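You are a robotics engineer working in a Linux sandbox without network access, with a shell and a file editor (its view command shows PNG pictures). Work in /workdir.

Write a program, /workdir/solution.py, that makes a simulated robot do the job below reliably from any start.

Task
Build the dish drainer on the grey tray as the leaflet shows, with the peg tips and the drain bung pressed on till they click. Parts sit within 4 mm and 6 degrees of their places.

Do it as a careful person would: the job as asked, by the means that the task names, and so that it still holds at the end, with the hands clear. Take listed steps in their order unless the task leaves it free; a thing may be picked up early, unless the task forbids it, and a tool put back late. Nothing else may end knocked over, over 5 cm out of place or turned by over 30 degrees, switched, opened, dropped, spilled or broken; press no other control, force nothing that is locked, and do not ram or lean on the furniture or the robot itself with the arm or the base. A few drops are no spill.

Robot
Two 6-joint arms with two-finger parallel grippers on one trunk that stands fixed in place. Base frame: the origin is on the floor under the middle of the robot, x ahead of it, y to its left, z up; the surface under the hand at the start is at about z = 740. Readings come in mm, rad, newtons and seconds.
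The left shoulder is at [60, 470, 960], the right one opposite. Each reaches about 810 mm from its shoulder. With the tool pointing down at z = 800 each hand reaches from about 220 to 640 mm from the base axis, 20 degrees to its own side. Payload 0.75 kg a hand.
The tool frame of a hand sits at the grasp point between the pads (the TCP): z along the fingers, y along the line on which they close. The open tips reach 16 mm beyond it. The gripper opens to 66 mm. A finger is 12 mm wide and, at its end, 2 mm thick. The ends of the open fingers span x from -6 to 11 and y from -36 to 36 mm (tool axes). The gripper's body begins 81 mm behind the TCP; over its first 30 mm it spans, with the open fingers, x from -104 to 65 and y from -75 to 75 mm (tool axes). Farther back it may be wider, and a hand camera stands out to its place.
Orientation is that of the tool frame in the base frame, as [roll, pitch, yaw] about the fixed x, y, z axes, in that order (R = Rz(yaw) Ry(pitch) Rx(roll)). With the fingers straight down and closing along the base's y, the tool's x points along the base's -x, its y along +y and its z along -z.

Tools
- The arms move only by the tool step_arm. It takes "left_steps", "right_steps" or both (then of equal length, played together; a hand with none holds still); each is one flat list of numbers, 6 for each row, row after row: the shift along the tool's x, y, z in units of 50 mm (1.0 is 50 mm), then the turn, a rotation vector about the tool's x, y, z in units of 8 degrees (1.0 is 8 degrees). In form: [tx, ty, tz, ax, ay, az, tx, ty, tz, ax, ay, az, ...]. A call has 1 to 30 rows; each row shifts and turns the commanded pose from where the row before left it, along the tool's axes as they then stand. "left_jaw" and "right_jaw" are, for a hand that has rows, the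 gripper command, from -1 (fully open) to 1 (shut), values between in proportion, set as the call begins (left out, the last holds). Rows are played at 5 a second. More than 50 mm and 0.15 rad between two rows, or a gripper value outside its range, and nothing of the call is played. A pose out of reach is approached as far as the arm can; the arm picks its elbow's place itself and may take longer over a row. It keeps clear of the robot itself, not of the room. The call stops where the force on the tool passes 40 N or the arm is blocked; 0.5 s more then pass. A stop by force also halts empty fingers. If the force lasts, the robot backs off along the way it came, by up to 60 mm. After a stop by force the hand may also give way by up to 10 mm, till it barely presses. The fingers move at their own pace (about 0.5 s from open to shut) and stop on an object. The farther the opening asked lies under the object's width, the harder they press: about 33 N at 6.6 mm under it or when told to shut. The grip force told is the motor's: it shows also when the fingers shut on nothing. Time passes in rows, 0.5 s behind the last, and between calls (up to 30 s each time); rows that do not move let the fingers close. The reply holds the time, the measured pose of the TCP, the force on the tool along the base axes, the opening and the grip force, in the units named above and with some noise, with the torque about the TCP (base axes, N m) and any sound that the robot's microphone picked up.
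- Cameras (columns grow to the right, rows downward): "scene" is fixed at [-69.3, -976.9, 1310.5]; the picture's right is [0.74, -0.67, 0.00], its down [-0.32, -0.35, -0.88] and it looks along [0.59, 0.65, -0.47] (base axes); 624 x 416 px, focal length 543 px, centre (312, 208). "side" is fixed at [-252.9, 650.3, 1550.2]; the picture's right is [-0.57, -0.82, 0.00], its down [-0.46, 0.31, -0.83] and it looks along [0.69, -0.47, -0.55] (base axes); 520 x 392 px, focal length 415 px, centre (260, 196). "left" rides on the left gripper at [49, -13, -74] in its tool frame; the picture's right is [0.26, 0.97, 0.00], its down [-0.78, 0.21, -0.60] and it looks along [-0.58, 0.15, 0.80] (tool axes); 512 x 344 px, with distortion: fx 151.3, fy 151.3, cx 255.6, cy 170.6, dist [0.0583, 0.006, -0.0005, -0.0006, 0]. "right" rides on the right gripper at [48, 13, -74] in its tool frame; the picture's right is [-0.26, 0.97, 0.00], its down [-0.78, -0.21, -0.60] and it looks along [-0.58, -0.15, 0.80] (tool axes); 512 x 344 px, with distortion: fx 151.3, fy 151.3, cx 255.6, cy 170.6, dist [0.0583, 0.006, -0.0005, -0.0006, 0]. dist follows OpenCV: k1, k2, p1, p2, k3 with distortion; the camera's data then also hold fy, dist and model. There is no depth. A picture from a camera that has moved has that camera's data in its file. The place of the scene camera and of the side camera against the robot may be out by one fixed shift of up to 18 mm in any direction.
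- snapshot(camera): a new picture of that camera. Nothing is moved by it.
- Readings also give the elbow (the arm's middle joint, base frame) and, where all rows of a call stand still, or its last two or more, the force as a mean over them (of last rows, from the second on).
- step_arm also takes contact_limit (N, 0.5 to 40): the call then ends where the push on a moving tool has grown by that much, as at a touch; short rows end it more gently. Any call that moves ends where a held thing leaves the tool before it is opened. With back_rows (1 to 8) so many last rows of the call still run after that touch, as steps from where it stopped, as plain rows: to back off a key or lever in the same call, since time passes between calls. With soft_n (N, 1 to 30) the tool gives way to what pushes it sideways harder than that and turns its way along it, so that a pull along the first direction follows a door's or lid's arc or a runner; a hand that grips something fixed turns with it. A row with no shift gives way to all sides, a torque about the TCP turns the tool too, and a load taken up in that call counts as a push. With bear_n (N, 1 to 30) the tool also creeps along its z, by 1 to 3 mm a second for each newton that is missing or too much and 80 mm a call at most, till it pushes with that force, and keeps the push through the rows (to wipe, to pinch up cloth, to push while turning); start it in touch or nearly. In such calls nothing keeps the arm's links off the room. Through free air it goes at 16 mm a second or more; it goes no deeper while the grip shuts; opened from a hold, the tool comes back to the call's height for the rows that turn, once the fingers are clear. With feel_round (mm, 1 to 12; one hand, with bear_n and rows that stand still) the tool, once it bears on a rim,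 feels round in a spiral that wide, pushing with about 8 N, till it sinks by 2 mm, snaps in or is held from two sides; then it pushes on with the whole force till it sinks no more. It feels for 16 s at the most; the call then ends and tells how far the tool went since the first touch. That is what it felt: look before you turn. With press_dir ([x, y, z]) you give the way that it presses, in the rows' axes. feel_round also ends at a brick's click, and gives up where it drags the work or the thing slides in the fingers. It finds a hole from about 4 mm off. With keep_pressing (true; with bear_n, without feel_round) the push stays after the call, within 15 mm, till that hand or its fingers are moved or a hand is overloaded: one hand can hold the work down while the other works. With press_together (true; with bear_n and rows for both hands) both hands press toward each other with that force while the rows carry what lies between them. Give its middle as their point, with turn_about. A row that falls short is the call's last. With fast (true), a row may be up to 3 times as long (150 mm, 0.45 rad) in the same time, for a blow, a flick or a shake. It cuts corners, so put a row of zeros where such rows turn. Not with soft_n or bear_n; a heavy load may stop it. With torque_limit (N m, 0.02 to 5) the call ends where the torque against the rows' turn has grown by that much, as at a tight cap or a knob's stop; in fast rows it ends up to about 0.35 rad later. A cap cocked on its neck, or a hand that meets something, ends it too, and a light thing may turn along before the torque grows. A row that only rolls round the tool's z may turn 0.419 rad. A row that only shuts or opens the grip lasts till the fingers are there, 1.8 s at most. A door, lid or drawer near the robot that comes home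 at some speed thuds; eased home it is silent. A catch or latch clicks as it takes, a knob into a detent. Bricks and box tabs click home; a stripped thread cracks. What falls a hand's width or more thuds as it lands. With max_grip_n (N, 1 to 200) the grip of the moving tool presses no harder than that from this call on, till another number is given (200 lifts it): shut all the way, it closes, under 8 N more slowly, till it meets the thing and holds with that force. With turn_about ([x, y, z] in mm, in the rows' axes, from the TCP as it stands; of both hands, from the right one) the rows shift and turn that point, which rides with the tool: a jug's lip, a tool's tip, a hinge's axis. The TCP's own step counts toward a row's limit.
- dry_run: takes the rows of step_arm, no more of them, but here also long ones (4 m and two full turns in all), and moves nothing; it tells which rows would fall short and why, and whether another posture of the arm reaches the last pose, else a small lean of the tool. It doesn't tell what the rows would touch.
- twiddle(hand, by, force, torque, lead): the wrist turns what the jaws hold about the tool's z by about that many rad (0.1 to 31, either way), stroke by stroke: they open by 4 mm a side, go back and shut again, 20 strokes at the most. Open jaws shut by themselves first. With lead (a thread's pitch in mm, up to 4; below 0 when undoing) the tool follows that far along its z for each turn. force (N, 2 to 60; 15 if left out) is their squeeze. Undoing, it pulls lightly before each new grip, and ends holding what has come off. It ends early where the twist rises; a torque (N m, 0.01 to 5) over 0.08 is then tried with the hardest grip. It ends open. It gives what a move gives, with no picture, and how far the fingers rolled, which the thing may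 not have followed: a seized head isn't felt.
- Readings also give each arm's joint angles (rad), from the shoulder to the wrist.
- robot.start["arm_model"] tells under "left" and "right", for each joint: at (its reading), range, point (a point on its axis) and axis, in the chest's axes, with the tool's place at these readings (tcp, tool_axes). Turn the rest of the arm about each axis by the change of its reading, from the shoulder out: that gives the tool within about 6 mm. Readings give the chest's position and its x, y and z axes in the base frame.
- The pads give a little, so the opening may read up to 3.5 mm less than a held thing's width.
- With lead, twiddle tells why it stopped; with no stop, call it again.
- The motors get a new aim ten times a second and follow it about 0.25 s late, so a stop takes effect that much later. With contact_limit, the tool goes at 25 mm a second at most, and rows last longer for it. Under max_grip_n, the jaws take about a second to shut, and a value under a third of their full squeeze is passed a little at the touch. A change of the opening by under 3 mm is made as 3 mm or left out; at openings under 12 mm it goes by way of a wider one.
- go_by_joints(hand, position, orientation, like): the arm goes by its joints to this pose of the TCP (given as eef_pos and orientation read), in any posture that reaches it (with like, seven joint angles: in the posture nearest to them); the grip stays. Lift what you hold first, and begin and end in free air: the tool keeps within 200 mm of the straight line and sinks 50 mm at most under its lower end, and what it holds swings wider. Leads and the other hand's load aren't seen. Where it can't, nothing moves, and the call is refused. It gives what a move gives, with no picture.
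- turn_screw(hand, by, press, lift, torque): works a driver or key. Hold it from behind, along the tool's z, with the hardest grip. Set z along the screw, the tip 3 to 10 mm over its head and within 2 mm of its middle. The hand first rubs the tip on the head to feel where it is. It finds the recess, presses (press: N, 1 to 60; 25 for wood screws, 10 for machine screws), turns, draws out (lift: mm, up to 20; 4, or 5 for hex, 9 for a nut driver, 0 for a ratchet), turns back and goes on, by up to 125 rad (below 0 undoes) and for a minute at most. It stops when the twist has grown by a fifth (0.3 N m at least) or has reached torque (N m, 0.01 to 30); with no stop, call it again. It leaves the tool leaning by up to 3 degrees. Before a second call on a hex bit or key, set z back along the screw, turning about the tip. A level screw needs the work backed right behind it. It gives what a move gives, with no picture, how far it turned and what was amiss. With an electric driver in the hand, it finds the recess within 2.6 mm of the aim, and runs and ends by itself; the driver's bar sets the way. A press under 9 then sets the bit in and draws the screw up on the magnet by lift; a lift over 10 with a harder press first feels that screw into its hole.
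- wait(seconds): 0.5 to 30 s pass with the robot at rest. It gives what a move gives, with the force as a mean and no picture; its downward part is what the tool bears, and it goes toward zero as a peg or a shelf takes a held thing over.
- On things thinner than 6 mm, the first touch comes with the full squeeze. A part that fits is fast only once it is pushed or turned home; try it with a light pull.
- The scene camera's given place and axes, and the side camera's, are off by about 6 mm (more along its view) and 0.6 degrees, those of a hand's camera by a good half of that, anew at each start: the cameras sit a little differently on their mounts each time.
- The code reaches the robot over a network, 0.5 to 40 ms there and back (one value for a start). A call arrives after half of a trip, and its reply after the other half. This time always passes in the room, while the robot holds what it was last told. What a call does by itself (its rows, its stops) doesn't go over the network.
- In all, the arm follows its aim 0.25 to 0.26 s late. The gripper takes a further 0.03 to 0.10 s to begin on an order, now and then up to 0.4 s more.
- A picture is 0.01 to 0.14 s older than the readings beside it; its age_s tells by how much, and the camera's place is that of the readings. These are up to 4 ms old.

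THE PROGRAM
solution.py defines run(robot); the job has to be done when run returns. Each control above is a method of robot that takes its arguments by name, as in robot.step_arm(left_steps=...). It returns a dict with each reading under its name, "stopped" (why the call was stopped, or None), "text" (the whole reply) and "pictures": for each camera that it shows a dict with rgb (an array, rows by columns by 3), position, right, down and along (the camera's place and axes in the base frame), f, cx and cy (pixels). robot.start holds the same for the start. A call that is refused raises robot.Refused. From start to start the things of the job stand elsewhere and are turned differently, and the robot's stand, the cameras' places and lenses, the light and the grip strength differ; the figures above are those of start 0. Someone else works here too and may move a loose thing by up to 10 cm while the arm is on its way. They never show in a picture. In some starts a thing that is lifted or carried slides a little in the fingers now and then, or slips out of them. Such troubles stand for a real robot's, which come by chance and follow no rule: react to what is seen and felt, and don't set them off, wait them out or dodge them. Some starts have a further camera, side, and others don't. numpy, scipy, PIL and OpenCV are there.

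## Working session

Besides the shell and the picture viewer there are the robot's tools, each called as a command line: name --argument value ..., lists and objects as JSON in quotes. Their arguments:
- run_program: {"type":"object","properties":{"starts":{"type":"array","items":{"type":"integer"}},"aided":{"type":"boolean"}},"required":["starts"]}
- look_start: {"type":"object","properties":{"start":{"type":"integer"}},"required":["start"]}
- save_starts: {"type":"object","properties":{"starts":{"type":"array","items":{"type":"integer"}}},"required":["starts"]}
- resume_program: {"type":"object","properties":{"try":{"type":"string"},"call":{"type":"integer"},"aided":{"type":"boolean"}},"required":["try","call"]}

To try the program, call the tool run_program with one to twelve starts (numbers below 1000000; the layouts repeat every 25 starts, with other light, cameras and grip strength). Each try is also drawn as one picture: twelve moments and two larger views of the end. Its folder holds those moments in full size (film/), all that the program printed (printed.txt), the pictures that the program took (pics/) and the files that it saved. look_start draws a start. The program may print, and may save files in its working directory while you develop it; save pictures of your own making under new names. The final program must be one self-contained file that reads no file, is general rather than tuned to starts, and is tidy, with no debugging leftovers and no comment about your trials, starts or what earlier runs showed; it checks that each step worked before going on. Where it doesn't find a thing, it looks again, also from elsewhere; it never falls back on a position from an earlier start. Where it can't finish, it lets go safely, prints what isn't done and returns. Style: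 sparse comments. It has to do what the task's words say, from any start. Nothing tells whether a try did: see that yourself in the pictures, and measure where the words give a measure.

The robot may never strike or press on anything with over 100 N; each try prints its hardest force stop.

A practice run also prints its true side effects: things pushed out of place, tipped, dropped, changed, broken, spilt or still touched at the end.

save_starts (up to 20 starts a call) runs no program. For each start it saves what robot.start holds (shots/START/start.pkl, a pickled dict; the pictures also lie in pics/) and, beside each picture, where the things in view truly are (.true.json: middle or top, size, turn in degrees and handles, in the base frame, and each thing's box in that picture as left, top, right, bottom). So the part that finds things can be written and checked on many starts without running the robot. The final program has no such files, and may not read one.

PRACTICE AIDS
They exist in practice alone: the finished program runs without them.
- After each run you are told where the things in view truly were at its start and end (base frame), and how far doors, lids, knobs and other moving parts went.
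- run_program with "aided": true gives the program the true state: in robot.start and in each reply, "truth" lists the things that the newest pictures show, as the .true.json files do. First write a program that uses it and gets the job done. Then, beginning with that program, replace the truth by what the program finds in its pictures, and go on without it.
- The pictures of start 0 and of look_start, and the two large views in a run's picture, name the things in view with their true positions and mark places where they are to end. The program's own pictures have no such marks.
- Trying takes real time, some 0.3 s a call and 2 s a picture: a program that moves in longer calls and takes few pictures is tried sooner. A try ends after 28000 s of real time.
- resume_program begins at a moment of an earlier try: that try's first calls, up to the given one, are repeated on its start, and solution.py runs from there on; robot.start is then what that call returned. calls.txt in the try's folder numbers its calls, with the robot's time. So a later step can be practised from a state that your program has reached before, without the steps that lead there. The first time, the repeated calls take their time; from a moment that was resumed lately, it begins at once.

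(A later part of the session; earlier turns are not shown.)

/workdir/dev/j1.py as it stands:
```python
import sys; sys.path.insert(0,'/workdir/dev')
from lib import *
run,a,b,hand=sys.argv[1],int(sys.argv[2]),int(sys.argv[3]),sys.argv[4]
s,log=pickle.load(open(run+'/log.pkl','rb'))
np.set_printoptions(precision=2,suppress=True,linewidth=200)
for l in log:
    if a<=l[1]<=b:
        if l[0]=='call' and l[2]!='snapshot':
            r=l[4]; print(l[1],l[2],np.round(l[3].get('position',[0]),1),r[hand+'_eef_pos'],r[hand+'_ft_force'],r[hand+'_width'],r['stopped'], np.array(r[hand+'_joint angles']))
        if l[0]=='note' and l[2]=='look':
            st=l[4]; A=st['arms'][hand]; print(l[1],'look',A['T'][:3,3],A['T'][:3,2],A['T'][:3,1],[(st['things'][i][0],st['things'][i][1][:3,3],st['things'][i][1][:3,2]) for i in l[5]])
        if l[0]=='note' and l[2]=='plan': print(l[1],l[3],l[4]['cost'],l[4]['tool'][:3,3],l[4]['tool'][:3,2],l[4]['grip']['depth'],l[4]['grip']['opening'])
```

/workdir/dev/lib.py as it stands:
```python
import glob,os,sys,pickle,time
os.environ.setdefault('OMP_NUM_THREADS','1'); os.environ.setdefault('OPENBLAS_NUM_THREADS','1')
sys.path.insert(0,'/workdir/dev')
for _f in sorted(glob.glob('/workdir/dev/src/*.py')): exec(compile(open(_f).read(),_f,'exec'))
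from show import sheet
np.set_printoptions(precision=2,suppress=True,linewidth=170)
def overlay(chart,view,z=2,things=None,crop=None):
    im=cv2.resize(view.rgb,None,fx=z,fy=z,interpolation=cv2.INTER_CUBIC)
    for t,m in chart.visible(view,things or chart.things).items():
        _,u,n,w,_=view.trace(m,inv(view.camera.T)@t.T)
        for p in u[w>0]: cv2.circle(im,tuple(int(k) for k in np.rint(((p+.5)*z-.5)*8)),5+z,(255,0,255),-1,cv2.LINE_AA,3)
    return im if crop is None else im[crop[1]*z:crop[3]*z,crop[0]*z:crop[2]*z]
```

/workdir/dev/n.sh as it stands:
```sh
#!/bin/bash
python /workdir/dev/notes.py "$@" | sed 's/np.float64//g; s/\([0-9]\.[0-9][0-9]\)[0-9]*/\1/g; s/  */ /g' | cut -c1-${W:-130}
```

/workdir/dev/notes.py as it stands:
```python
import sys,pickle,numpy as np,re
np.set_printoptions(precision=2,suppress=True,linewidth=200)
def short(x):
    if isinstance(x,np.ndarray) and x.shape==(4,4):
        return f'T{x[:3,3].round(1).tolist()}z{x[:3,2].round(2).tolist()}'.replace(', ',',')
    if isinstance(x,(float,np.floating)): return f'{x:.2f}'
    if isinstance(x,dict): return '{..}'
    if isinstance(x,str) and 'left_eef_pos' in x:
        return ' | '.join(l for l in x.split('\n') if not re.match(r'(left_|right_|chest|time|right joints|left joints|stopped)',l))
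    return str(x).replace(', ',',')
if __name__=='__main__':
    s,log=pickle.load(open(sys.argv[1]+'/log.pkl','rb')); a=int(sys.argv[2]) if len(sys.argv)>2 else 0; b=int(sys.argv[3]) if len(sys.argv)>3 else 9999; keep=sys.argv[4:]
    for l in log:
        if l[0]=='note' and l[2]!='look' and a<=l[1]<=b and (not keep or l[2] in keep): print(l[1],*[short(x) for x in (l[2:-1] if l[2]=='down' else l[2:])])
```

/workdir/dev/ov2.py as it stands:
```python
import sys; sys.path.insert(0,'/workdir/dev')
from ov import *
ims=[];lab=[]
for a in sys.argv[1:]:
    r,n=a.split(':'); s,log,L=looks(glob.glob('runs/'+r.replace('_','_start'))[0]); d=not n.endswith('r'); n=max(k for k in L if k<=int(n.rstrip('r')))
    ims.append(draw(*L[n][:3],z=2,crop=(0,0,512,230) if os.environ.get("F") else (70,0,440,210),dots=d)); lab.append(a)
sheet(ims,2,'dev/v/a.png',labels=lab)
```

run_program --starts '[200,201,202,203,204,205,206,207,208,209,210,211]'

```text
start 200: the program ran to its end; ended at 1195 s after 805 calls; force stops 0; side effects: none; picture: runs/018_start200/film.png
truly, at the start (base frame, mm): drainer tray middle [470.0, -260.0, 761.0], turned -90.0 degrees; hoop rail middle [470.0, -465.0, 761.0], turned 0.0 degrees; hoop rail middle [470.0, -521.0, 761.0], turned 0.0 degrees; peg rail middle [470.0, -579.0, 762.0], turned 0.0 degrees; plate hoop middle [556.0, 135.0, 800.0], turned -90.0 degrees; plate hoop middle [556.0, 101.0, 800.0], turned -90.0 degrees; plate hoop middle [556.0, 67.0, 800.0], turned -90.0 degrees; plate hoop middle [556.0, 33.0, 800.0], turned -90.0 degrees; plate hoop middle [556.0, -1.0, 800.0], turned -90.0 degrees; plate hoop middle [556.0, -35.0, 800.0], turned -90.0 degrees; glass peg middle [430.0, 115.0, 813.0], turned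 -90.0 degrees; glass peg middle [430.0, 50.0, 813.0], turned -90.0 degrees; glass peg middle [430.0, -15.0, 813.0], turned -90.0 degrees; cutlery cup middle [625.0, -664.0, 786.0], turned 60.0 degrees; lift out strainer middle [482.0, -671.0, 795.0], turned 29.0 degrees; peg tip middle [384.0, -56.0, 759.0], turned -99.0 degrees
truly, at the end (base frame, mm): drainer tray middle [466.0, -256.0, 761.0], turned -89.0 degrees; hoop rail middle [485.0, -219.0, 766.0], turned -90.0 degrees; hoop rail middle [389.0, -220.0, 766.0], turned 91.0 degrees; peg rail middle [546.0, -255.0, 767.0], turned -89.0 degrees; plate hoop middle [438.0, -303.0, 801.0], turned 91.0 degrees; plate hoop middle [437.0, -271.0, 801.0], turned 91.0 degrees; plate hoop middle [437.0, -234.0, 801.0], turned 91.0 degrees; plate hoop middle [437.0, -200.0, 801.0], turned -89.0 degrees; plate hoop middle [437.0, -166.0, 801.0], turned -89.0 degrees; plate hoop middle [436.0, -135.0, 801.0], turned -89.0 degrees; glass peg middle [546.0, -340.0, 814.0], turned -59.0 degrees; glass peg middle [546.0, -255.0, 814.0], turned -75.0 degrees; glass peg middle [545.0, -170.0, 814.0], turned -90.0 degrees; cutlery cup middle [408.0, -373.0, 791.0], turned 32.0 degrees; lift out strainer middle [408.0, -373.0, 804.0], turned 75.0 degrees; peg tip middle [545.0, -170.0, 870.0], turned -44.0 degrees
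The drainer is built.
done 18 setbacks 2 calls 805 cpu 327 wall 2727

start 201: the program ran to its end; ended at 1546 s after 1082 calls; force stops 0; side effects: none; picture: runs/018_start201/film.png
truly, at the start (base frame, mm): drainer tray middle [476.0, -207.0, 761.0], turned -10.0 degrees; hoop rail middle [474.0, -382.0, 761.0], turned 2.0 degrees; hoop rail middle [476.0, -438.0, 761.0], turned 2.0 degrees; peg rail middle [478.0, -496.0, 762.0], turned 2.0 degrees; plate hoop middle [536.0, 221.0, 800.0], turned -88.0 degrees; plate hoop middle [538.0, 187.0, 800.0], turned -88.0 degrees; plate hoop middle [539.0, 153.0, 800.0], turned -88.0 degrees; plate hoop middle [540.0, 119.0, 800.0], turned -88.0 degrees; plate hoop middle [542.0, 85.0, 800.0], turned -88.0 degrees; plate hoop middle [543.0, 51.0, 800.0], turned -88.0 degrees; glass peg middle [411.0, 196.0, 813.0], turned -88.0 degrees; glass peg middle [414.0, 131.0, 813.0], turned -88.0 degrees; glass peg middle [416.0, 66.0, 813.0], turned -88.0 degrees; cutlery cup middle [642.0, -564.0, 786.0], turned 158.0 degrees; lift out strainer middle [326.0, -565.0, 795.0], turned -159.0 degrees; peg tip middle [345.0, 232.0, 759.0], turned -129.0 degrees
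truly, at the end (base frame, mm): drainer tray middle [473.0, -207.0, 761.0], turned -10.0 degrees; hoop rail middle [423.0, -277.0, 766.0], turned -10.0 degrees; hoop rail middle [440.0, -182.0, 766.0], turned -10.0 degrees; peg rail middle [487.0, -129.0, 767.0], turned -10.0 degrees; plate hoop middle [348.0, -215.0, 801.0], turned -10.0 degrees; plate hoop middle [381.0, -220.0, 801.0], turned -10.0 degrees; plate hoop middle [415.0, -226.0, 801.0], turned -10.0 degrees; plate hoop middle [448.0, -233.0, 801.0], turned -10.0 degrees; plate hoop middle [482.0, -238.0, 801.0], turned 170.0 degrees; plate hoop middle [516.0, -244.0, 801.0], turned -10.0 degrees; glass peg middle [403.0, -114.0, 814.0], turned -176.0 degrees; glass peg middle [487.0, -129.0, 814.0], turned -145.0 degrees; glass peg middle [571.0, -143.0, 814.0], turned -144.0 degrees; cutlery cup middle [578.0, -284.0, 791.0], turned -167.0 degrees; lift out strainer middle [578.0, -283.0, 804.0], turned 117.0 degrees; peg tip middle [403.0, -114.0, 870.0], turned -54.0 degrees
The drainer is built.
done 18 setbacks 1 calls 1082 cpu 362 wall 3358

start 202: the program ran to its end; ended at 1250 s after 846 calls; force stops 0; side effects: none; picture: runs/018_start202/film.png
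truly, at the start (base frame, mm): drainer tray middle [462.0, -255.0, 761.0], turned -92.0 degrees; hoop rail middle [456.0, -460.0, 761.0], turned -2.0 degrees; hoop rail middle [415.0, -519.0, 761.0], turned -4.0 degrees; peg rail middle [453.0, -574.0, 762.0], turned -2.0 degrees; plate hoop middle [559.0, 137.0, 800.0], turned -92.0 degrees; plate hoop middle [558.0, 103.0, 800.0], turned -92.0 degrees; plate hoop middle [557.0, 69.0, 800.0], turned -92.0 degrees; plate hoop middle [556.0, 35.0, 800.0], turned -92.0 degrees; plate hoop middle [555.0, 1.0, 800.0], turned -92.0 degrees; plate hoop middle [554.0, -33.0, 800.0], turned -92.0 degrees; glass peg middle [433.0, 121.0, 813.0], turned -92.0 degrees; glass peg middle [431.0, 56.0, 813.0], turned -92.0 degrees; glass peg middle [429.0, -9.0, 813.0], turned -92.0 degrees; cutlery cup middle [566.0, -656.0, 786.0], turned -65.0 degrees; lift out strainer middle [474.0, -654.0, 795.0], turned 42.0 degrees; peg tip middle [313.0, 44.0, 759.0], turned -59.0 degrees
truly, at the end (base frame, mm): drainer tray middle [460.0, -255.0, 761.0], turned -91.0 degrees; hoop rail middle [384.0, -216.0, 766.0], turned 89.0 degrees; hoop rail middle [480.0, -219.0, 766.0], turned 89.0 degrees; peg rail middle [540.0, -257.0, 767.0], turned 88.0 degrees; plate hoop middle [430.0, -302.0, 801.0], turned -91.0 degrees; plate hoop middle [431.0, -269.0, 801.0], turned 88.0 degrees; plate hoop middle [432.0, -234.0, 801.0], turned 88.0 degrees; plate hoop middle [433.0, -201.0, 801.0], turned -91.0 degrees; plate hoop middle [433.0, -167.0, 801.0], turned -91.0 degrees; plate hoop middle [435.0, -135.0, 801.0], turned -92.0 degrees; glass peg middle [537.0, -342.0, 814.0], turned -61.0 degrees; glass peg middle [540.0, -257.0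, 814.0], turned -77.0 degrees; glass peg middle [543.0, -172.0, 814.0], turned -118.0 degrees; cutlery cup middle [399.0, -370.0, 791.0], turned 25.0 degrees; lift out strainer middle [399.0, -369.0, 804.0], turned 87.0 degrees; peg tip middle [537.0, -342.0, 870.0], turned -106.0 degrees
The drainer is built.
done 18 setbacks 0 calls 846 cpu 341 wall 2889

start 203: the program ran to its end; ended at 1250 s after 846 calls; force stops 0; side effects: none; picture: runs/018_start203/film.png
truly, at the start (base frame, mm): drainer tray middle [470.0, -260.0, 761.0], turned -90.0 degrees; hoop rail middle [470.0, -465.0, 761.0], turned 0.0 degrees; hoop rail middle [470.0, -521.0, 761.0], turned 0.0 degrees; peg rail middle [507.0, -582.0, 762.0], turned -8.0 degrees; plate hoop middle [556.0, 135.0, 800.0], turned -90.0 degrees; plate hoop middle [556.0, 101.0, 800.0], turned -90.0 degrees; plate hoop middle [556.0, 67.0, 800.0], turned -90.0 degrees; plate hoop middle [556.0, 33.0, 800.0], turned -90.0 degrees; plate hoop middle [556.0, -1.0, 800.0], turned -90.0 degrees; plate hoop middle [556.0, -35.0, 800.0], turned -90.0 degrees; glass peg middle [430.0, 115.0, 813.0], turned -90.0 degrees; glass peg middle [430.0, 50.0, 813.0], turned -90.0 degrees; glass peg middle [430.0, -15.0, 813.0], turned -90.0 degrees; cutlery cup middle [604.0, -665.0, 786.0], turned -123.0 degrees; lift out strainer middle [369.0, -673.0, 795.0], turned -138.0 degrees; peg tip middle [290.0, -125.0, 749.0], turned -84.0 degrees
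truly, at the end (base frame, mm): drainer tray middle [474.0, -259.0, 761.0], turned -89.0 degrees; hoop rail middle [397.0, -224.0, 766.0], turned 91.0 degrees; hoop rail middle [493.0, -222.0, 766.0], turned 91.0 degrees; peg rail middle [554.0, -258.0, 767.0], turned 91.0 degrees; plate hoop middle [446.0, -308.0, 801.0], turned 91.0 degrees; plate hoop middle [445.0, -274.0, 801.0], turned 91.0 degrees; plate hoop middle [445.0, -240.0, 801.0], turned 91.0 degrees; plate hoop middle [444.0, -206.0, 801.0], turned -89.0 degrees; plate hoop middle [444.0, -172.0, 801.0], turned -89.0 degrees; plate hoop middle [444.0, -138.0, 801.0], turned -89.0 degrees; glass peg middle [554.0, -344.0, 814.0], turned -59.0 degrees; glass peg middle [554.0, -258.0, 814.0], turned -75.0 degrees; glass peg middle [553.0, -173.0, 814.0], turned -102.0 degrees; cutlery cup middle [418.0, -376.0, 791.0], turned -152.0 degrees; lift out strainer middle [417.0, -376.0, 804.0], turned -89.0 degrees; peg tip middle [553.0, -173.0, 870.0], turned 136.0 degrees
The drainer is built.
done 18 setbacks 0 calls 846 cpu 343 wall 2869

start 204: the program ran to its end; ended at 1911 s after 1206 calls; force stops 0; side effects: drainer rail0 is still touched; picture: runs/018_start204/film.png
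truly, at the start (base frame, mm): drainer tray middle [464.0, -211.0, 761.0], turned -90.0 degrees; hoop rail middle [463.0, -416.0, 761.0], turned 0.0 degrees; hoop rail middle [462.0, -472.0, 761.0], turned 0.0 degrees; peg rail middle [462.0, -530.0, 762.0], turned 0.0 degrees; plate hoop middle [554.0, 183.0, 800.0], turned -90.0 degrees; plate hoop middle [553.0, 149.0, 800.0], turned -90.0 degrees; plate hoop middle [553.0, 115.0, 800.0], turned -90.0 degrees; plate hoop middle [553.0, 81.0, 800.0], turned -90.0 degrees; plate hoop middle [553.0, 47.0, 800.0], turned -90.0 degrees; plate hoop middle [552.0, 13.0, 800.0], turned -90.0 degrees; glass peg middle [427.0, 164.0, 813.0], turned -90.0 degrees; glass peg middle [427.0, 99.0, 813.0], turned -90.0 degrees; glass peg middle [426.0, 34.0, 813.0], turned -90.0 degrees; cutlery cup middle [617.0, -625.0, 786.0], turned -20.0 degrees; lift out strainer middle [307.0, -351.0, 795.0], turned -18.0 degrees; peg tip middle [315.0, 198.0, 759.0], turned -172.0 degrees
truly, at the end (base frame, mm): drainer tray middle [463.0, -212.0, 761.0], turned -90.0 degrees; hoop rail middle [390.0, -177.0, 783.0], turned -90.0 degrees; hoop rail middle [484.0, -176.0, 766.0], turned 90.0 degrees; peg rail middle [462.0, -530.0, 762.0], turned 0.0 degrees; plate hoop middle [554.0, 183.0, 800.0], turned -90.0 degrees; plate hoop middle [554.0, 149.0, 800.0], turned -90.0 degrees; plate hoop middle [553.0, 115.0, 800.0], turned -90.0 degrees; plate hoop middle [553.0, 81.0, 800.0], turned -90.0 degrees; plate hoop middle [553.0, 47.0, 800.0], turned -90.0 degrees; plate hoop middle [552.0, 13.0, 800.0], turned -90.0 degrees; glass peg middle [428.0, 164.0, 813.0], turned -90.0 degrees; glass peg middle [427.0, 99.0, 813.0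], turned -90.0 degrees; glass peg middle [427.0, 34.0, 813.0], turned -90.0 degrees; cutlery cup middle [617.0, -625.0, 786.0], turned -20.0 degrees; lift out strainer middle [307.0, -351.0, 795.0], turned -18.0 degrees; peg tip middle [315.0, 198.0, 759.0], turned -172.0 degrees
stopped early
done 1 setbacks 10 calls 1206 cpu 862 wall 4052

start 205: the program ran to its end; ended at 1190 s after 766 calls; force stops 0; side effects: none; picture: runs/018_start205/film.png
truly, at the start (base frame, mm): drainer tray middle [470.0, -260.0, 761.0], turned -90.0 degrees; hoop rail middle [470.0, -465.0, 761.0], turned 0.0 degrees; hoop rail middle [470.0, -521.0, 761.0], turned 0.0 degrees; peg rail middle [470.0, -579.0, 762.0], turned 0.0 degrees; plate hoop middle [556.0, 135.0, 800.0], turned -90.0 degrees; plate hoop middle [556.0, 101.0, 800.0], turned -90.0 degrees; plate hoop middle [556.0, 67.0, 800.0], turned -90.0 degrees; plate hoop middle [556.0, 33.0, 800.0], turned -90.0 degrees; plate hoop middle [556.0, -1.0, 800.0], turned -90.0 degrees; plate hoop middle [556.0, -35.0, 800.0], turned -90.0 degrees; glass peg middle [430.0, 115.0, 813.0], turned -90.0 degrees; glass peg middle [430.0, 50.0, 813.0], turned -90.0 degrees; glass peg middle [430.0, -15.0, 813.0], turned -90.0 degrees; cutlery cup middle [451.0, -661.0, 786.0], turned -110.0 degrees; lift out strainer middle [341.0, -671.0, 795.0], turned -12.0 degrees; peg tip middle [340.0, 89.0, 759.0], turned 26.0 degrees
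truly, at the end (base frame, mm): drainer tray middle [468.0, -260.0, 761.0], turned -90.0 degrees; hoop rail middle [391.0, -224.0, 766.0], turned 90.0 degrees; hoop rail middle [487.0, -224.0, 766.0], turned 90.0 degrees; peg rail middle [548.0, -260.0, 767.0], turned 90.0 degrees; plate hoop middle [439.0, -311.0, 801.0], turned 90.0 degrees; plate hoop middle [439.0, -275.0, 801.0], turned 90.0 degrees; plate hoop middle [439.0, -241.0, 801.0], turned 91.0 degrees; plate hoop middle [439.0, -207.0, 801.0], turned -89.0 degrees; plate hoop middle [439.0, -175.0, 801.0], turned -90.0 degrees; plate hoop middle [439.0, -138.0, 801.0], turned -89.0 degrees; glass peg middle [549.0, -346.0, 814.0], turned -46.0 degrees; glass peg middle [547.0, -260.0, 814.0], turned -71.0 degrees; glass peg middle [548.0, -175.0, 814.0], turned -104.0 degrees; cutlery cup middle [410.0, -378.0, 791.0], turned -65.0 degrees; lift out strainer middle [410.0, -377.0, 804.0], turned 33.0 degrees; peg tip middle [547.0, -260.0, 870.0], turned -90.0 degrees
The drainer is built.
done 18 setbacks 0 calls 766 cpu 371 wall 2743

start 206: the program ran to its end; ended at 1577 s after 1054 calls; force stops 0; side effects: none; picture: runs/018_start206/film.png
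truly, at the start (base frame, mm): drainer tray middle [432.0, -70.0, 761.0], turned -172.0 degrees; hoop rail middle [422.0, -319.0, 761.0], turned 1.0 degrees; hoop rail middle [424.0, -375.0, 761.0], turned 1.0 degrees; peg rail middle [425.0, -433.0, 762.0], turned 1.0 degrees; plate hoop middle [493.0, 283.0, 800.0], turned -89.0 degrees; plate hoop middle [494.0, 249.0, 800.0], turned -89.0 degrees; plate hoop middle [495.0, 215.0, 800.0], turned -89.0 degrees; plate hoop middle [495.0, 181.0, 800.0], turned -89.0 degrees; plate hoop middle [496.0, 147.0, 800.0], turned -89.0 degrees; plate hoop middle [497.0, 113.0, 800.0], turned -89.0 degrees; glass peg middle [367.0, 260.0, 813.0], turned -89.0 degrees; glass peg middle [369.0, 195.0, 813.0], turned -89.0 degrees; glass peg middle [371.0, 130.0, 813.0], turned -89.0 degrees; cutlery cup middle [527.0, -506.0, 786.0], turned -89.0 degrees; lift out strainer middle [279.0, -495.0, 795.0], turned 158.0 degrees; peg tip middle [267.0, 228.0, 759.0], turned -162.0 degrees
truly, at the end (base frame, mm): drainer tray middle [430.0, -68.0, 761.0], turned -173.0 degrees; hoop rail middle [468.0, -83.0, 766.0], turned -173.0 degrees; hoop rail middle [456.0, 12.0, 766.0], turned -173.0 degrees; peg rail middle [439.0, -147.0, 767.0], turned 7.0 degrees; plate hoop middle [378.0, -47.0, 801.0], turned -173.0 degrees; plate hoop middle [412.0, -42.0, 801.0], turned -173.0 degrees; plate hoop middle [445.0, -38.0, 801.0], turned -173.0 degrees; plate hoop middle [479.0, -33.0, 801.0], turned -173.0 degrees; plate hoop middle [513.0, -29.0, 801.0], turned -173.0 degrees; plate hoop middle [547.0, -25.0, 801.0], turned -173.0 degrees; glass peg middle [356.0, -158.0, 814.0], turned -34.0 degrees; glass peg middle [440.0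, -147.0, 814.0], turned 9.0 degrees; glass peg middle [524.0, -137.0, 814.0], turned -140.0 degrees; cutlery cup middle [306.0, -25.0, 791.0], turned -36.0 degrees; lift out strainer middle [306.0, -26.0, 804.0], turned 15.0 degrees; peg tip middle [524.0, -137.0, 870.0], turned -175.0 degrees
The drainer is built.
done 18 setbacks 1 calls 1054 cpu 426 wall 3468

start 207: the program ran to its end; ended at 1141 s after 779 calls; force stops 0; side effects: none; picture: runs/018_start207/film.png
truly, at the start (base frame, mm): drainer tray middle [470.0, -260.0, 761.0], turned -90.0 degrees; hoop rail middle [516.0, -471.0, 761.0], turned 176.0 degrees; hoop rail middle [470.0, -521.0, 761.0], turned 0.0 degrees; peg rail middle [470.0, -579.0, 762.0], turned 0.0 degrees; plate hoop middle [556.0, 135.0, 800.0], turned -90.0 degrees; plate hoop middle [556.0, 101.0, 800.0], turned -90.0 degrees; plate hoop middle [556.0, 67.0, 800.0], turned -90.0 degrees; plate hoop middle [556.0, 33.0, 800.0], turned -90.0 degrees; plate hoop middle [556.0, -1.0, 800.0], turned -90.0 degrees; plate hoop middle [556.0, -35.0, 800.0], turned -90.0 degrees; glass peg middle [430.0, 115.0, 813.0], turned -90.0 degrees; glass peg middle [430.0, 50.0, 813.0], turned -90.0 degrees; glass peg middle [430.0, -15.0, 813.0], turned -90.0 degrees; cutlery cup middle [656.0, -667.0, 781.0], turned 138.0 degrees; lift out strainer middle [470.0, -655.0, 795.0], turned -90.0 degrees; peg tip middle [347.0, -72.0, 759.0], turned 89.0 degrees
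truly, at the end (base frame, mm): drainer tray middle [468.0, -259.0, 761.0], turned -89.0 degrees; hoop rail middle [391.0, -223.0, 766.0], turned -89.0 degrees; hoop rail middle [487.0, -223.0, 766.0], turned 91.0 degrees; peg rail middle [548.0, -258.0, 767.0], turned -89.0 degrees; plate hoop middle [440.0, -308.0, 801.0], turned 90.0 degrees; plate hoop middle [440.0, -274.0, 801.0], turned 91.0 degrees; plate hoop middle [440.0, -239.0, 801.0], turned 90.0 degrees; plate hoop middle [439.0, -206.0, 801.0], turned -89.0 degrees; plate hoop middle [439.0, -173.0, 801.0], turned -90.0 degrees; plate hoop middle [439.0, -140.0, 801.0], turned -90.0 degrees; glass peg middle [548.0, -344.0, 814.0], turned -74.0 degrees; glass peg middle [547.0, -257.0, 814.0], turned -73.0 degrees; glass peg middle [547.0, -173.0, 814.0], turned -101.0 degrees; cutlery cup middle [413.0, -378.0, 791.0], turned -85.0 degrees; lift out strainer middle [412.0, -377.0, 804.0], turned -44.0 degrees; peg tip middle [547.0, -173.0, 870.0], turned 28.0 degrees
The drainer is built.
done 18 setbacks 0 calls 779 cpu 308 wall 2622

start 208: the program ran to its end; ended at 1888 s after 1158 calls; force stops 0; side effects: none; picture: runs/018_start208/film.png
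truly, at the start (base frame, mm): drainer tray middle [470.0, -160.0, 761.0], turned -90.0 degrees; hoop rail middle [470.0, -365.0, 761.0], turned 0.0 degrees; hoop rail middle [470.0, -421.0, 761.0], turned 0.0 degrees; peg rail middle [470.0, -479.0, 762.0], turned 0.0 degrees; plate hoop middle [556.0, 235.0, 800.0], turned -90.0 degrees; plate hoop middle [556.0, 201.0, 800.0], turned -90.0 degrees; plate hoop middle [556.0, 167.0, 800.0], turned -90.0 degrees; plate hoop middle [556.0, 133.0, 800.0], turned -90.0 degrees; plate hoop middle [556.0, 99.0, 800.0], turned -90.0 degrees; plate hoop middle [556.0, 65.0, 800.0], turned -90.0 degrees; glass peg middle [430.0, 215.0, 813.0], turned -90.0 degrees; glass peg middle [430.0, 150.0, 813.0], turned -90.0 degrees; glass peg middle [430.0, 85.0, 813.0], turned -90.0 degrees; cutlery cup middle [657.0, -553.0, 781.0], turned -114.0 degrees; lift out strainer middle [470.0, -555.0, 795.0], turned -90.0 degrees; peg tip middle [380.0, 54.0, 759.0], turned -158.0 degrees
truly, at the end (base frame, mm): drainer tray middle [467.0, -159.0, 761.0], turned -90.0 degrees; hoop rail middle [390.0, -123.0, 766.0], turned 90.0 degrees; hoop rail middle [486.0, -122.0, 766.0], turned -90.0 degrees; peg rail middle [546.0, -159.0, 767.0], turned 90.0 degrees; plate hoop middle [438.0, -208.0, 801.0], turned 91.0 degrees; plate hoop middle [438.0, -176.0, 801.0], turned 90.0 degrees; plate hoop middle [439.0, -138.0, 801.0], turned 90.0 degrees; plate hoop middle [439.0, -105.0, 801.0], turned -90.0 degrees; plate hoop middle [439.0, -71.0, 801.0], turned -90.0 degrees; plate hoop middle [438.0, -37.0, 801.0], turned -90.0 degrees; glass peg middle [547.0, -243.0, 814.0], turned 143.0 degrees; glass peg middle [546.0, -159.0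, 814.0], turned -79.0 degrees; glass peg middle [546.0, -74.0, 814.0], turned -76.0 degrees; cutlery cup middle [408.0, -276.0, 791.0], turned -22.0 degrees; lift out strainer middle [409.0, -275.0, 804.0], turned -45.0 degrees; peg tip middle [546.0, -74.0, 870.0], turned -134.0 degrees
The drainer is built.
done 18 setbacks 2 calls 1158 cpu 622 wall 3867

start 209: the program ran to its end; ended at 706 s after 418 calls; force stops 0; side effects: none; picture: runs/018_start209/film.png
truly, at the start (base frame, mm): drainer tray middle [463.0, -211.0, 761.0], turned -89.0 degrees; hoop rail middle [466.0, -416.0, 761.0], turned 1.0 degrees; hoop rail middle [467.0, -472.0, 761.0], turned 1.0 degrees; peg rail middle [468.0, -530.0, 762.0], turned 1.0 degrees; plate hoop middle [543.0, 185.0, 800.0], turned -89.0 degrees; plate hoop middle [544.0, 151.0, 800.0], turned -89.0 degrees; plate hoop middle [544.0, 117.0, 800.0], turned -89.0 degrees; plate hoop middle [545.0, 83.0, 800.0], turned -89.0 degrees; plate hoop middle [545.0, 49.0, 800.0], turned -89.0 degrees; plate hoop middle [546.0, 15.0, 800.0], turned -89.0 degrees; glass peg middle [418.0, 163.0, 813.0], turned -89.0 degrees; glass peg middle [419.0, 98.0, 813.0], turned -89.0 degrees; glass peg middle [420.0, 33.0, 813.0], turned -89.0 degrees; cutlery cup middle [569.0, -605.0, 786.0], turned -89.0 degrees; lift out strainer middle [498.0, -609.0, 795.0], turned -83.0 degrees; peg tip middle [299.0, 172.0, 759.0], turned 170.0 degrees
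truly, at the end (base frame, mm): drainer tray middle [464.0, -209.0, 761.0], turned -89.0 degrees; hoop rail middle [330.0, -112.0, 761.0], turned 90.0 degrees; hoop rail middle [463.0, -123.0, 773.0], turned 98.0 degrees; peg rail middle [468.0, -530.0, 762.0], turned 1.0 degrees; plate hoop middle [543.0, 185.0, 800.0], turned -89.0 degrees; plate hoop middle [544.0, 151.0, 800.0], turned -89.0 degrees; plate hoop middle [544.0, 117.0, 800.0], turned -89.0 degrees; plate hoop middle [545.0, 83.0, 800.0], turned -89.0 degrees; plate hoop middle [545.0, 49.0, 800.0], turned -89.0 degrees; plate hoop middle [546.0, 15.0, 800.0], turned -89.0 degrees; glass peg middle [418.0, 163.0, 813.0], turned -89.0 degrees; glass peg middle [419.0, 98.0, 813.0], turned -89.0 degrees; glass peg middle [420.0, 33.0, 813.0], turned -89.0 degrees; cutlery cup middle [569.0, -605.0, 786.0], turned -89.0 degrees; lift out strainer middle [498.0, -609.0, 795.0], turned -83.0 degrees; peg tip middle [300.0, 172.0, 759.0], turned 170.0 degrees
Not done: hoop rail, hoop rail, peg rail, hoop, hoop, hoop, hoop, hoop, hoop, peg, peg, peg, tip, tip, tip, bung, cup, strainer
done 0 setbacks 9 calls 418 cpu 248 wall 1737

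start 210: the program ran to its end; ended at 1554 s after 903 calls; force stops 0; side effects: none; picture: runs/018_start210/film.png
truly, at the start (base frame, mm): drainer tray middle [477.0, -266.0, 761.0], turned -90.0 degrees; hoop rail middle [276.0, -279.0, 751.0], turned 87.0 degrees; hoop rail middle [504.0, -535.0, 761.0], turned 177.0 degrees; peg rail middle [478.0, -585.0, 762.0], turned 0.0 degrees; plate hoop middle [561.0, 130.0, 800.0], turned -90.0 degrees; plate hoop middle [561.0, 96.0, 800.0], turned -90.0 degrees; plate hoop middle [562.0, 62.0, 800.0], turned -90.0 degrees; plate hoop middle [562.0, 28.0, 800.0], turned -90.0 degrees; plate hoop middle [562.0, -6.0, 800.0], turned -90.0 degrees; plate hoop middle [562.0, -40.0, 800.0], turned -90.0 degrees; glass peg middle [435.0, 109.0, 813.0], turned -90.0 degrees; glass peg middle [436.0, 44.0, 813.0], turned -90.0 degrees; glass peg middle [436.0, -21.0, 813.0], turned -90.0 degrees; cutlery cup middle [640.0, -666.0, 786.0], turned -71.0 degrees; lift out strainer middle [410.0, -662.0, 795.0], turned -3.0 degrees; peg tip middle [317.0, -71.0, 759.0], turned 167.0 degrees
truly, at the end (base frame, mm): drainer tray middle [475.0, -269.0, 761.0], turned -90.0 degrees; hoop rail middle [399.0, -233.0, 766.0], turned -90.0 degrees; hoop rail middle [495.0, -232.0, 766.0], turned -90.0 degrees; peg rail middle [555.0, -269.0, 767.0], turned 90.0 degrees; plate hoop middle [446.0, -317.0, 801.0], turned 90.0 degrees; plate hoop middle [446.0, -284.0, 801.0], turned 90.0 degrees; plate hoop middle [446.0, -247.0, 801.0], turned 90.0 degrees; plate hoop middle [446.0, -216.0, 801.0], turned -90.0 degrees; plate hoop middle [446.0, -181.0, 801.0], turned -89.0 degrees; plate hoop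 middle [446.0, -147.0, 801.0], turned -90.0 degrees; glass peg middle [555.0, -355.0, 814.0], turned -60.0 degrees; glass peg middle [555.0, -269.0, 814.0], turned -74.0 degrees; glass peg middle [555.0, -184.0, 814.0], turned -100.0 degrees; cutlery cup middle [418.0, -386.0, 791.0], turned 50.0 degrees; lift out strainer middle [418.0, -385.0, 804.0], turned 44.0 degrees; peg tip middle [555.0, -184.0, 870.0], turned 104.0 degrees
The drainer is built.
done 18 setbacks 4 calls 903 cpu 514 wall 3299

start 211: the program ran to its end; ended at 1652 s after 1097 calls; force stops 0; side effects: none; picture: runs/018_start211/film.png
truly, at the start (base frame, mm): drainer tray middle [530.0, -156.0, 761.0], turned 179.0 degrees; hoop rail middle [546.0, -320.0, 761.0], turned 2.0 degrees; hoop rail middle [548.0, -376.0, 761.0], turned 2.0 degrees; peg rail middle [550.0, -434.0, 762.0], turned 2.0 degrees; plate hoop middle [609.0, 282.0, 800.0], turned -88.0 degrees; plate hoop middle [610.0, 249.0, 800.0], turned -88.0 degrees; plate hoop middle [612.0, 215.0, 800.0], turned -88.0 degrees; plate hoop middle [613.0, 181.0, 800.0], turned -88.0 degrees; plate hoop middle [614.0, 147.0, 800.0], turned -88.0 degrees; plate hoop middle [616.0, 113.0, 800.0], turned -88.0 degrees; glass peg middle [484.0, 258.0, 813.0], turned -88.0 degrees; glass peg middle [486.0, 193.0, 813.0], turned -88.0 degrees; glass peg middle [489.0, 128.0, 813.0], turned -88.0 degrees; cutlery cup middle [593.0, -523.0, 786.0], turned 22.0 degrees; lift out strainer middle [399.0, -510.0, 795.0], turned 106.0 degrees; peg tip middle [373.0, 10.0, 759.0], turned 17.0 degrees
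truly, at the end (base frame, mm): drainer tray middle [525.0, -159.0, 761.0], turned 180.0 degrees; hoop rail middle [561.0, -179.0, 766.0], turned -1.0 degrees; hoop rail middle [561.0, -84.0, 766.0], turned -1.0 degrees; peg rail middle [524.0, -238.0, 767.0], turned 0.0 degrees; plate hoop middle [476.0, -130.0, 801.0], turned 180.0 degrees; plate hoop middle [513.0, -131.0, 801.0], turned 0.0 degrees; plate hoop middle [542.0, -132.0, 801.0], turned 0.0 degrees; plate hoop middle [580.0, -132.0, 801.0], turned 0.0 degrees; plate hoop middle [612.0, -133.0, 801.0], turned 0.0 degrees; plate hoop middle [646.0, -132.0, 801.0], turned 180.0 degrees; glass peg middle [439.0, -238.0, 814.0], turned -117.0 degrees; glass peg middle [524.0, -238.0, 814.0], turned 116.0 degrees; glass peg middle [609.0, -240.0, 814.0], turned 107.0 degrees; cutlery cup middle [406.0, -100.0, 791.0], turned 66.0 degrees; lift out strainer middle [405.0, -99.0, 804.0], turned 166.0 degrees; peg tip middle [609.0, -240.0, 870.0], turned -31.0 degrees
The drainer is built.
done 18 setbacks 1 calls 1097 cpu 399 wall 3418
```

```bash
cd /workdir; for r in runs/018_*; do echo $r; W=100 bash dev/n.sh $r 0 3000 setback error; done; W=150 bash dev/n.sh runs/018_start209 0 420 plan setback find near down seated released rechecked | head -120
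```

```text
runs/018_start200
61 setback the hoop rail is not where it was
549 setback the hand cannot get at the tip
runs/018_start201
815 setback the tip did not go in
runs/018_start202
runs/018_start203
runs/018_start204
227 setback the hoop rail did not go in
334 setback the hoop rail did not go in
435 setback the hoop rail did not go in
539 setback the hoop rail did not go in
643 setback the hoop rail did not go in
749 setback the hoop rail did not go in
860 setback the hoop rail did not go in
973 setback the hoop rail did not go in
1093 setback the hoop rail did not go in
1206 setback the hoop rail did not go in
runs/018_start205
runs/018_start206
841 setback the tip did not go in
runs/018_start207
runs/018_start208
274 setback the peg rail did not go in
985 setback the bung is not where it was
runs/018_start209
198 setback the hoop rail is not where it was
314 setback the hoop rail is not where it was
384 setback the hoop rail is held badly
389 setback no room to lay the hoop rail down
392 setback no room to lay the hoop rail down
395 setback no room to lay the hoop rail down
398 setback no room to lay the hoop rail down
401 setback no room to lay the hoop rail down
404 setback no room to lay the hoop rail down
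runs/018_start210
622 setback the tip is not where it was
720 setback the grip missed the bung
748 setback the bung is held badly
774 setback the grip missed the bung
runs/018_start211
185 setback the peg rail slipped out
39 find tray 15 0.98 T[470.5,-204.6,752.3]z[-0.0,-0.0,1.0] 16
39 find cup 16 1.00 T[578.8,-597.1,756.5]z[-0.01,0.02,1.0] 16
39 find strainer 17 0.98 T[507.2,-601.1,756.7]z[-0.0,0.01,1.0] 16
39 find peg rail 18 1.12 T[477.3,-523.7,754.1]z[-0.0,0.0,1.0] 16
39 find hoop rail 19 1.18 T[474.3,-409.5,754.4]z[-0.0,0.0,1.0] 16
39 find hoop rail 20 1.01 T[475.8,-465.5,754.6]z[0.0,0.0,1.0] 16
39 find tip 21 1.05 T[355.3,105.8,754.2]z[0.0,-0.0,1.0] 16
43 find tip 21 1.05 T[355.1,105.7,754.2]z[-0.0,0.0,1.0] 2
43 find tip 22 1.04 T[301.5,177.4,754.2]z[0.0,-0.0,1.0] 16
47 find tip 22 0.98 T[301.3,177.3,754.4]z[-0.0,0.0,1.0] 2
47 find tip 23 0.98 T[314.3,109.6,754.2]z[-0.0,0.0,1.0] 16
51 find tip 23 1.07 T[313.9,109.7,755.7]z[-0.01,0.02,1.0] 2
51 find bung 24 1.12 T[350.2,-595.6,754.4]z[0.0,-0.0,1.0] 16
55 find bung 24 0.97 T[350.1,-595.1,756.4]z[-0.02,-0.04,1.0] 2
55 plan hoop rail {..}
80 near [0. 0.] [ 0.19 0.2 19.85] 0.86
81 down 14.50 [-1.01 0.88 15.19] [ 0.9 -1. 2.7]
82 down 11.50 [-1.41 0.77 11.48] [-1.1 -1.7 3.5]
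83 down 8.00 [-1. 1.06 8.98] [ 0.8 -0.6 2.8]
84 down 3.00 [-0.2 1.58 8.11] [-0.1 0. 9.8]
85 seated hoop rail [0.84 4.22 7.96] True 0.86
92 rechecked hoop rail [1.29 2.99 3.24] True
92 released hoop rail [1.29 2.99 3.24] 0.74 147.53 False
98 find hoop rail 20 0.91 T[476.2,-130.0,783.3]z[1.0,0.02,0.01] 3
98 plan hoop rail {..}
125 near [0. 0.] [ 3.64 2.1 29.4 ] 0.88
126 down 14.50 [ 3.73 2.9 28.94] [ 2.6 -4.3 23.9]
137 near [0. 0.] [ 1.49 1.66 27.83] 0.92
138 down 14.50 [ 2.56 3.11 27.24] [-1.4 -5.1 24.1]
155 near [0.54 1.51] [ 3.66 2.49 29.09] 0.93
156 down 14.50 [ 3.85 2.63 29.17] [-4.6 -7.2 25.8]
168 near [-0.54 -1.51] [ 2.98 0.51 29.14] 0.84
169 down 14.50 [ 3.33 0.77 29.04] [-0.8 -2.7 30.3]
181 near [-1.04 1.22] [ 1.02 3.13 26.71] 0.71
182 down 14.50 [ 1.34 3.1 26.61] [ 4.4 3.3 27. ]
194 near [ 1.04 -1.22] [ 2.66 -0.59 26.86] 0.97
195 down 14.50 [ 2.96 -0.34 26.93] [-3.6 -7.4 23.8]
198 setback the hoop rail is not where it was
210 find hoop rail 20 0.55 T[469.9,-112.5,765.8]z[-0.0,-0.06,1.0] 3
214 find hoop rail 20 0.53 T[469.8,-112.7,765.8]z[-0.0,-0.06,1.0] 2
214 find hoop rail 20 0.54 T[469.8,-112.6,766.0]z[-0.0,-0.06,1.0] 5
218 find hoop rail 20 0.34 T[449.7,19.2,775.5]z[-0.0,-0.0,1.0] 2
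218 find hoop rail 20 0.34 T[298.0,-88.3,743.5]z[0.0,0.0,1.0] 7
222 find hoop rail 20 0.92 T[475.1,-113.2,761.2]z[-0.01,-0.04,1.0] 2
222 plan hoop rail {..}
237 plan hoop rail {..}
252 plan hoop rail {..}
269 plan hoop rail {..}
287 plan hoop rail {..}
296 near [0. 0.] [-0.8 -0.39 2.17] 1.04
297 down -0.50 [ 0.44 -0.11 0.73] [-0.2 -1. 9. ]
300 plan hoop rail {..}
314 setback the hoop rail is not where it was
324 find hoop rail 20 0.92 T[470.5,-113.0,764.7]z[-0.01,-0.06,1.0] 3
324 plan hoop rail {..}
333 near [0. 0.] [-0.24 0.97 2.82] 1.00
334 down -0.50 [-0.17 1.16 0.73] [1.9 0.1 8.7]
337 plan hoop rail {..}
362 near [0. 0.] [ 2.42 2.18 29.34] 0.92
363 down 14.50 [ 5.38 2.95 28.54] [ 2.9 -0.8 22.3]
374 near [0. 0.] [ 3.14 2.09 29.19] 0.92
375 down 14.50 [ 4.09 2.51 28.96] [ 4.9 0.7 21.8]
384 setback the hoop rail is held badly
389 setback no room to lay the hoop rail down
392 setback no room to lay the hoop rail down
395 setback no room to lay the hoop rail down
398 setback no room to lay the hoop rail down
401 setback no room to lay the hoop rail down
404 setback no room to lay the hoop rail down
```

```bash
cd /workdir && F=1 python dev/ov2.py 018_209:74 018_209:77 018_209:85 018_209:88 018_209:90 018_209:92 018_209:96 018_209:98; python dev/j1.py runs/018_start209 55 125 right | cut -c1-230 | grep -v "go_by" | cut -c1-260 | head -70
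```

```text
55 look [ 352.47 -614.78  820.95] [ 0.09 -0.1  -0.99] [0.93 0.36 0.05] []
55 hoop rail 0.43467313396340074 [ 476.56 -464.56  774.76] [-0.  0. -1.] 9 35.0
56 step_arm [0] [468.7, -472.1, 873.5] [2.5, -0.4, 2.3] 35.0 None [ 0.02  0.35  0.    1.75 -0.06  1.1   0.08]
57 look [ 476.68 -465.45  874.14] [-0. -0. -1.] [-0.02  1.   -0.  ] []
58 step_arm [0] [467.2, -470.5, 818.6] [2.5, 0.3, 1.8] 35.0 None [ 0.02  0.45  0.    1.8  -0.05  0.95  0.08]
59 look [ 475.45 -464.72  819.21] [-0.01  0.   -1.  ] [-0.02  1.    0.  ] [('hoop rail', array([ 484.7 , -473.11,  755.31]), array([ 0., -0.,  1.]))]
60 step_arm [0] [475.2, -479.0, 818.2] [-7.7, -0.4, 0.1] 35.0 None [-0.    0.47  0.    1.76 -0.05  0.97  0.07]
61 look [ 483.53 -473.34  818.96] [-0.01  0.   -1.  ] [-0.02  1.    0.  ] [('hoop rail', array([ 491.9 , -474.42,  755.43]), array([ 0., -0.,  1.]))]
62 step_arm [0] [483.3, -480.8, 819.4] [-7.1, 0.7, 0.5] 35.0 None [-0.01  0.48  0.    1.72 -0.05  0.98  0.07]
63 step_arm [0] [483.2, -479.9, 785.8] [2.3, -0.4, 2.1] 35.0 None [-0.    0.55  0.    1.74 -0.05  0.9   0.07]
64 look [ 491.6  -474.76  786.28] [-0.  0. -1.] [-0.01  1.    0.  ] [('hoop rail', array([ 491.99, -474.47,  755.36]), array([ 0., -0.,  1.]))]
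68 step_arm [0] [482.5, -479.0, 773.7] [-2.1, 0.5, 1.0] 21.0 None [-0.    0.58  0.    1.75 -0.05  0.86  0.07]
69 step_arm [0] [482.3, -479.6, 805.9] [-1.2, -0.1, -4.7] 21.0 None [-0.    0.51  0.    1.74 -0.05  0.94  0.07]
70 look [ 490.54 -474.05  807.15] [-0.  0. -1.] [-0.01  1.    0.  ] [('hoop rail', array([ 491.88, -473.51,  788.04]), array([-0.  ,  0.02,  1.  ]))]
71 step_arm [0] [483.9, -479.9, 808.3] [1.3, 0.4, -3.5] 21.0 None [-0.    0.5   0.    1.74 -0.05  0.94  0.07]
72 step_arm [0] [485.8, -179.2, 859.0] [-9.1, -6.8, -0.6] 21.0 None [ 0.62  0.72  0.    1.15 -0.04  1.34 -0.9 ]
73 look [ 489.69 -166.93  860.73] [-0.02 -0.   -1.  ] [-1.   -0.03  0.02] [('hoop rail', array([ 488.64, -165.64,  841.57]), array([-0.,  0.,  1.]))]
74 step_arm [0] [485.0, -179.3, 804.6] [2.2, 1.2, 1.6] 21.0 None [ 0.62  0.79  0.    1.2  -0.04  1.22 -0.91]
75 look [ 489.59 -167.67  806.19] [-0.03 -0.   -1.  ] [-1.   -0.03  0.03] [('tray', array([ 469.14, -203.98,  754.66]), array([-0.,  0.,  1.])), ('hoop rail', array([ 488.51, -166.42,  787.01]), array([-0.,  0.,  1.]))]
78 look [ 490.32 -167.17  799.17] [-0.03 -0.   -1.  ] [-1.   -0.03  0.03] [('tray', array([ 469.02, -203.85,  754.62]), array([-0.,  0.,  1.])), ('hoop rail', array([ 489.23, -165.89,  779.98]), array([-0.01, -0.  ,  1.  ]))]
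85 look [ 489.86 -165.29  786.27] [-0.03  0.   -1.  ] [-1.   -0.03  0.03] [('tray', array([ 468.88, -203.64,  754.59]), array([-0.,  0.,  1.])), ('hoop rail', array([ 488.75, -162.9 ,  767.58]), array([-0.  , -0.09,  1.  ]))]
86 step_arm [0] [483.8, -178.3, 778.4] [-0.8, -0.6, 2.7] 35.0 None [ 0.62  0.84  0.    1.21 -0.04  1.17 -0.91]
87 step_arm [0] [485.2, -177.3, 824.4] [-2.8, -0.1, -4.4] 35.0 None [ 0.62  0.77  0.    1.17 -0.04  1.28 -0.91]
88 look [ 489.46 -165.63  826.33] [-0.03 -0.   -1.  ] [-1.   -0.04  0.03] [('tray', array([ 468.89, -202.94,  754.54]), array([-0.,  0.,  1.]))]
89 step_arm [0] [489.3, -169.8, 918.6] [8.7, 5.4, -0.3] 66.0 None [ 0.63  0.56  0.    1.22 -0.04  1.25 -0.07]
90 look [ 493.13 -159.21  921.55] [ 0.11  0.09 -0.99] [-0.7   0.71 -0.01] [('tray', array([ 469.05, -203.55,  754.55]), array([-0.,  0.,  1.]))]
91 step_arm [0] [491.9, -186.4, 917.6] [6.1, 5.3, -0.1] 66.0 None [ 0.62  0.55  0.    1.25 -0.12  1.26  0.91]
92 look [ 494.07 -176.01  919.61] [ 0.14  0.02 -0.99] [0.17 0.98 0.05] [('tray', array([ 469.16, -203.95,  754.53]), array([-0.,  0.,  1.]))]
93 step_arm [0] [487.8, -172.6, 926.3] [-5.1, -3.4, -2.7] 66.0 None [ 0.62  0.55  0.    1.22 -0.05  1.28 -0.02]
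94 look [ 491.62 -162.15  929.22] [ 0.11  0.09 -0.99] [-0.67  0.75 -0.01] []
95 step_arm [0] [489.4, -187.0, 925.2] [5.2, 4.1, -0.9] 66.0 None [ 0.63  0.54  0.    1.25 -0.12  1.27  0.95]
96 look [ 491.74 -176.69  927.44] [ 0.14  0.03 -0.99] [0.22 0.97 0.06] []
97 step_arm [0] [472.0, -170.7, 920.5] [4.1, 2.4, 0.2] 66.0 None [ 0.62  0.53  0.    1.27  0.02  1.27 -1.  ]
98 look [ 476.59 -158.83  924.13] [ 0.06  0.12 -0.99] [-0.99 -0.12 -0.07] []
98 hoop rail 2.042871946608643 [ 476.65 -409.07  774.44] [-0.26 -0.01 -0.97] 9 35.0
99 step_arm [0] [479.7, -417.5, 873.2] [1.8, 0.7, 0.7] 35.0 None [ 0.14  0.56  0.    1.42 -0.03  1.47  0.19]
100 look [ 486.15 -408.82  872.29] [-0.27 -0.01 -0.96] [-0.03  1.   -0.  ] []
101 step_arm [0] [481.3, -416.9, 816.5] [2.7, 0.6, 1.9] 35.0 None [ 0.14  0.65  0.    1.47 -0.03  1.32  0.2 ]
102 look [ 487.51 -408.54  815.69] [-0.26 -0.01 -0.97] [-0.02  1.   -0.  ] [('hoop rail', array([ 474.57, -409.05,  754.69]), array([0., 0., 1.]))]
103 step_arm [0] [473.1, -418.2, 785.1] [2.7, 0.0, 1.9] 35.0 None [ 0.14  0.69  0.    1.52 -0.03  1.24  0.2 ]
104 look [ 479.33 -409.83  784.3 ] [-0.26 -0.01 -0.96] [-0.02  1.   -0.  ] [('hoop rail', array([ 474.57, -409.  ,  754.79]), array([0., 0., 1.]))]
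108 step_arm [0] [468.8, -417.0, 774.7] [0.6, 0.0, 0.4] 21.2 None [ 0.14  0.7   0.    1.54 -0.02  1.21  0.19]
109 step_arm [0] [468.9, -417.0, 807.7] [-1.1, -0.6, -4.3] 21.2 None [ 0.14  0.64  0.    1.53 -0.02  1.29  0.19]
110 look [ 475.11 -408.85  806.92] [-0.27 -0.01 -0.96] [-0.02  1.    0.  ] [('hoop rail', array([ 474.64, -408.14,  787.81]), array([0.01, 0.03, 1.  ]))]
111 step_arm [0] [481.8, -176.4, 855.4] [1.8, 0.1, 0.6] 21.2 None [0.54 0.59 0.   1.4  0.2  1.04 2.05]
112 look [ 486.56 -165.49  861.24] [ 0.03  0.27 -0.96] [1.   0.02 0.04] [('hoop rail', array([ 488.1 , -164.95,  842.12]), array([-0.01, -0.01,  1.  ]))]
113 step_arm [0] [480.0, -176.8, 803.7] [1.0, 0.5, 9.2] 21.0 None [0.54 0.68 0.   1.45 0.23 0.92 2.  ]
114 look [ 485.59 -166.8   808.98] [ 0.03  0.27 -0.96] [1.   0.03 0.03] [('tray', array([ 469.05, -204.62,  754.35]), array([-0.,  0.,  1.])), ('hoop rail', array([ 487.03, -165.11,  789.65]), array([ 0. , -0.1,  1. ]))]
117 look [ 488.07 -167.1   809.06] [ 0.04  0.18 -0.98] [1.   0.02 0.05] [('tray', array([ 468.89, -204.58,  754.33]), array([-0.,  0.,  1.])), ('hoop rail', array([ 489.76, -165.99,  789.46]), array([-0.01, -0.1 ,  1.  ]))]
```

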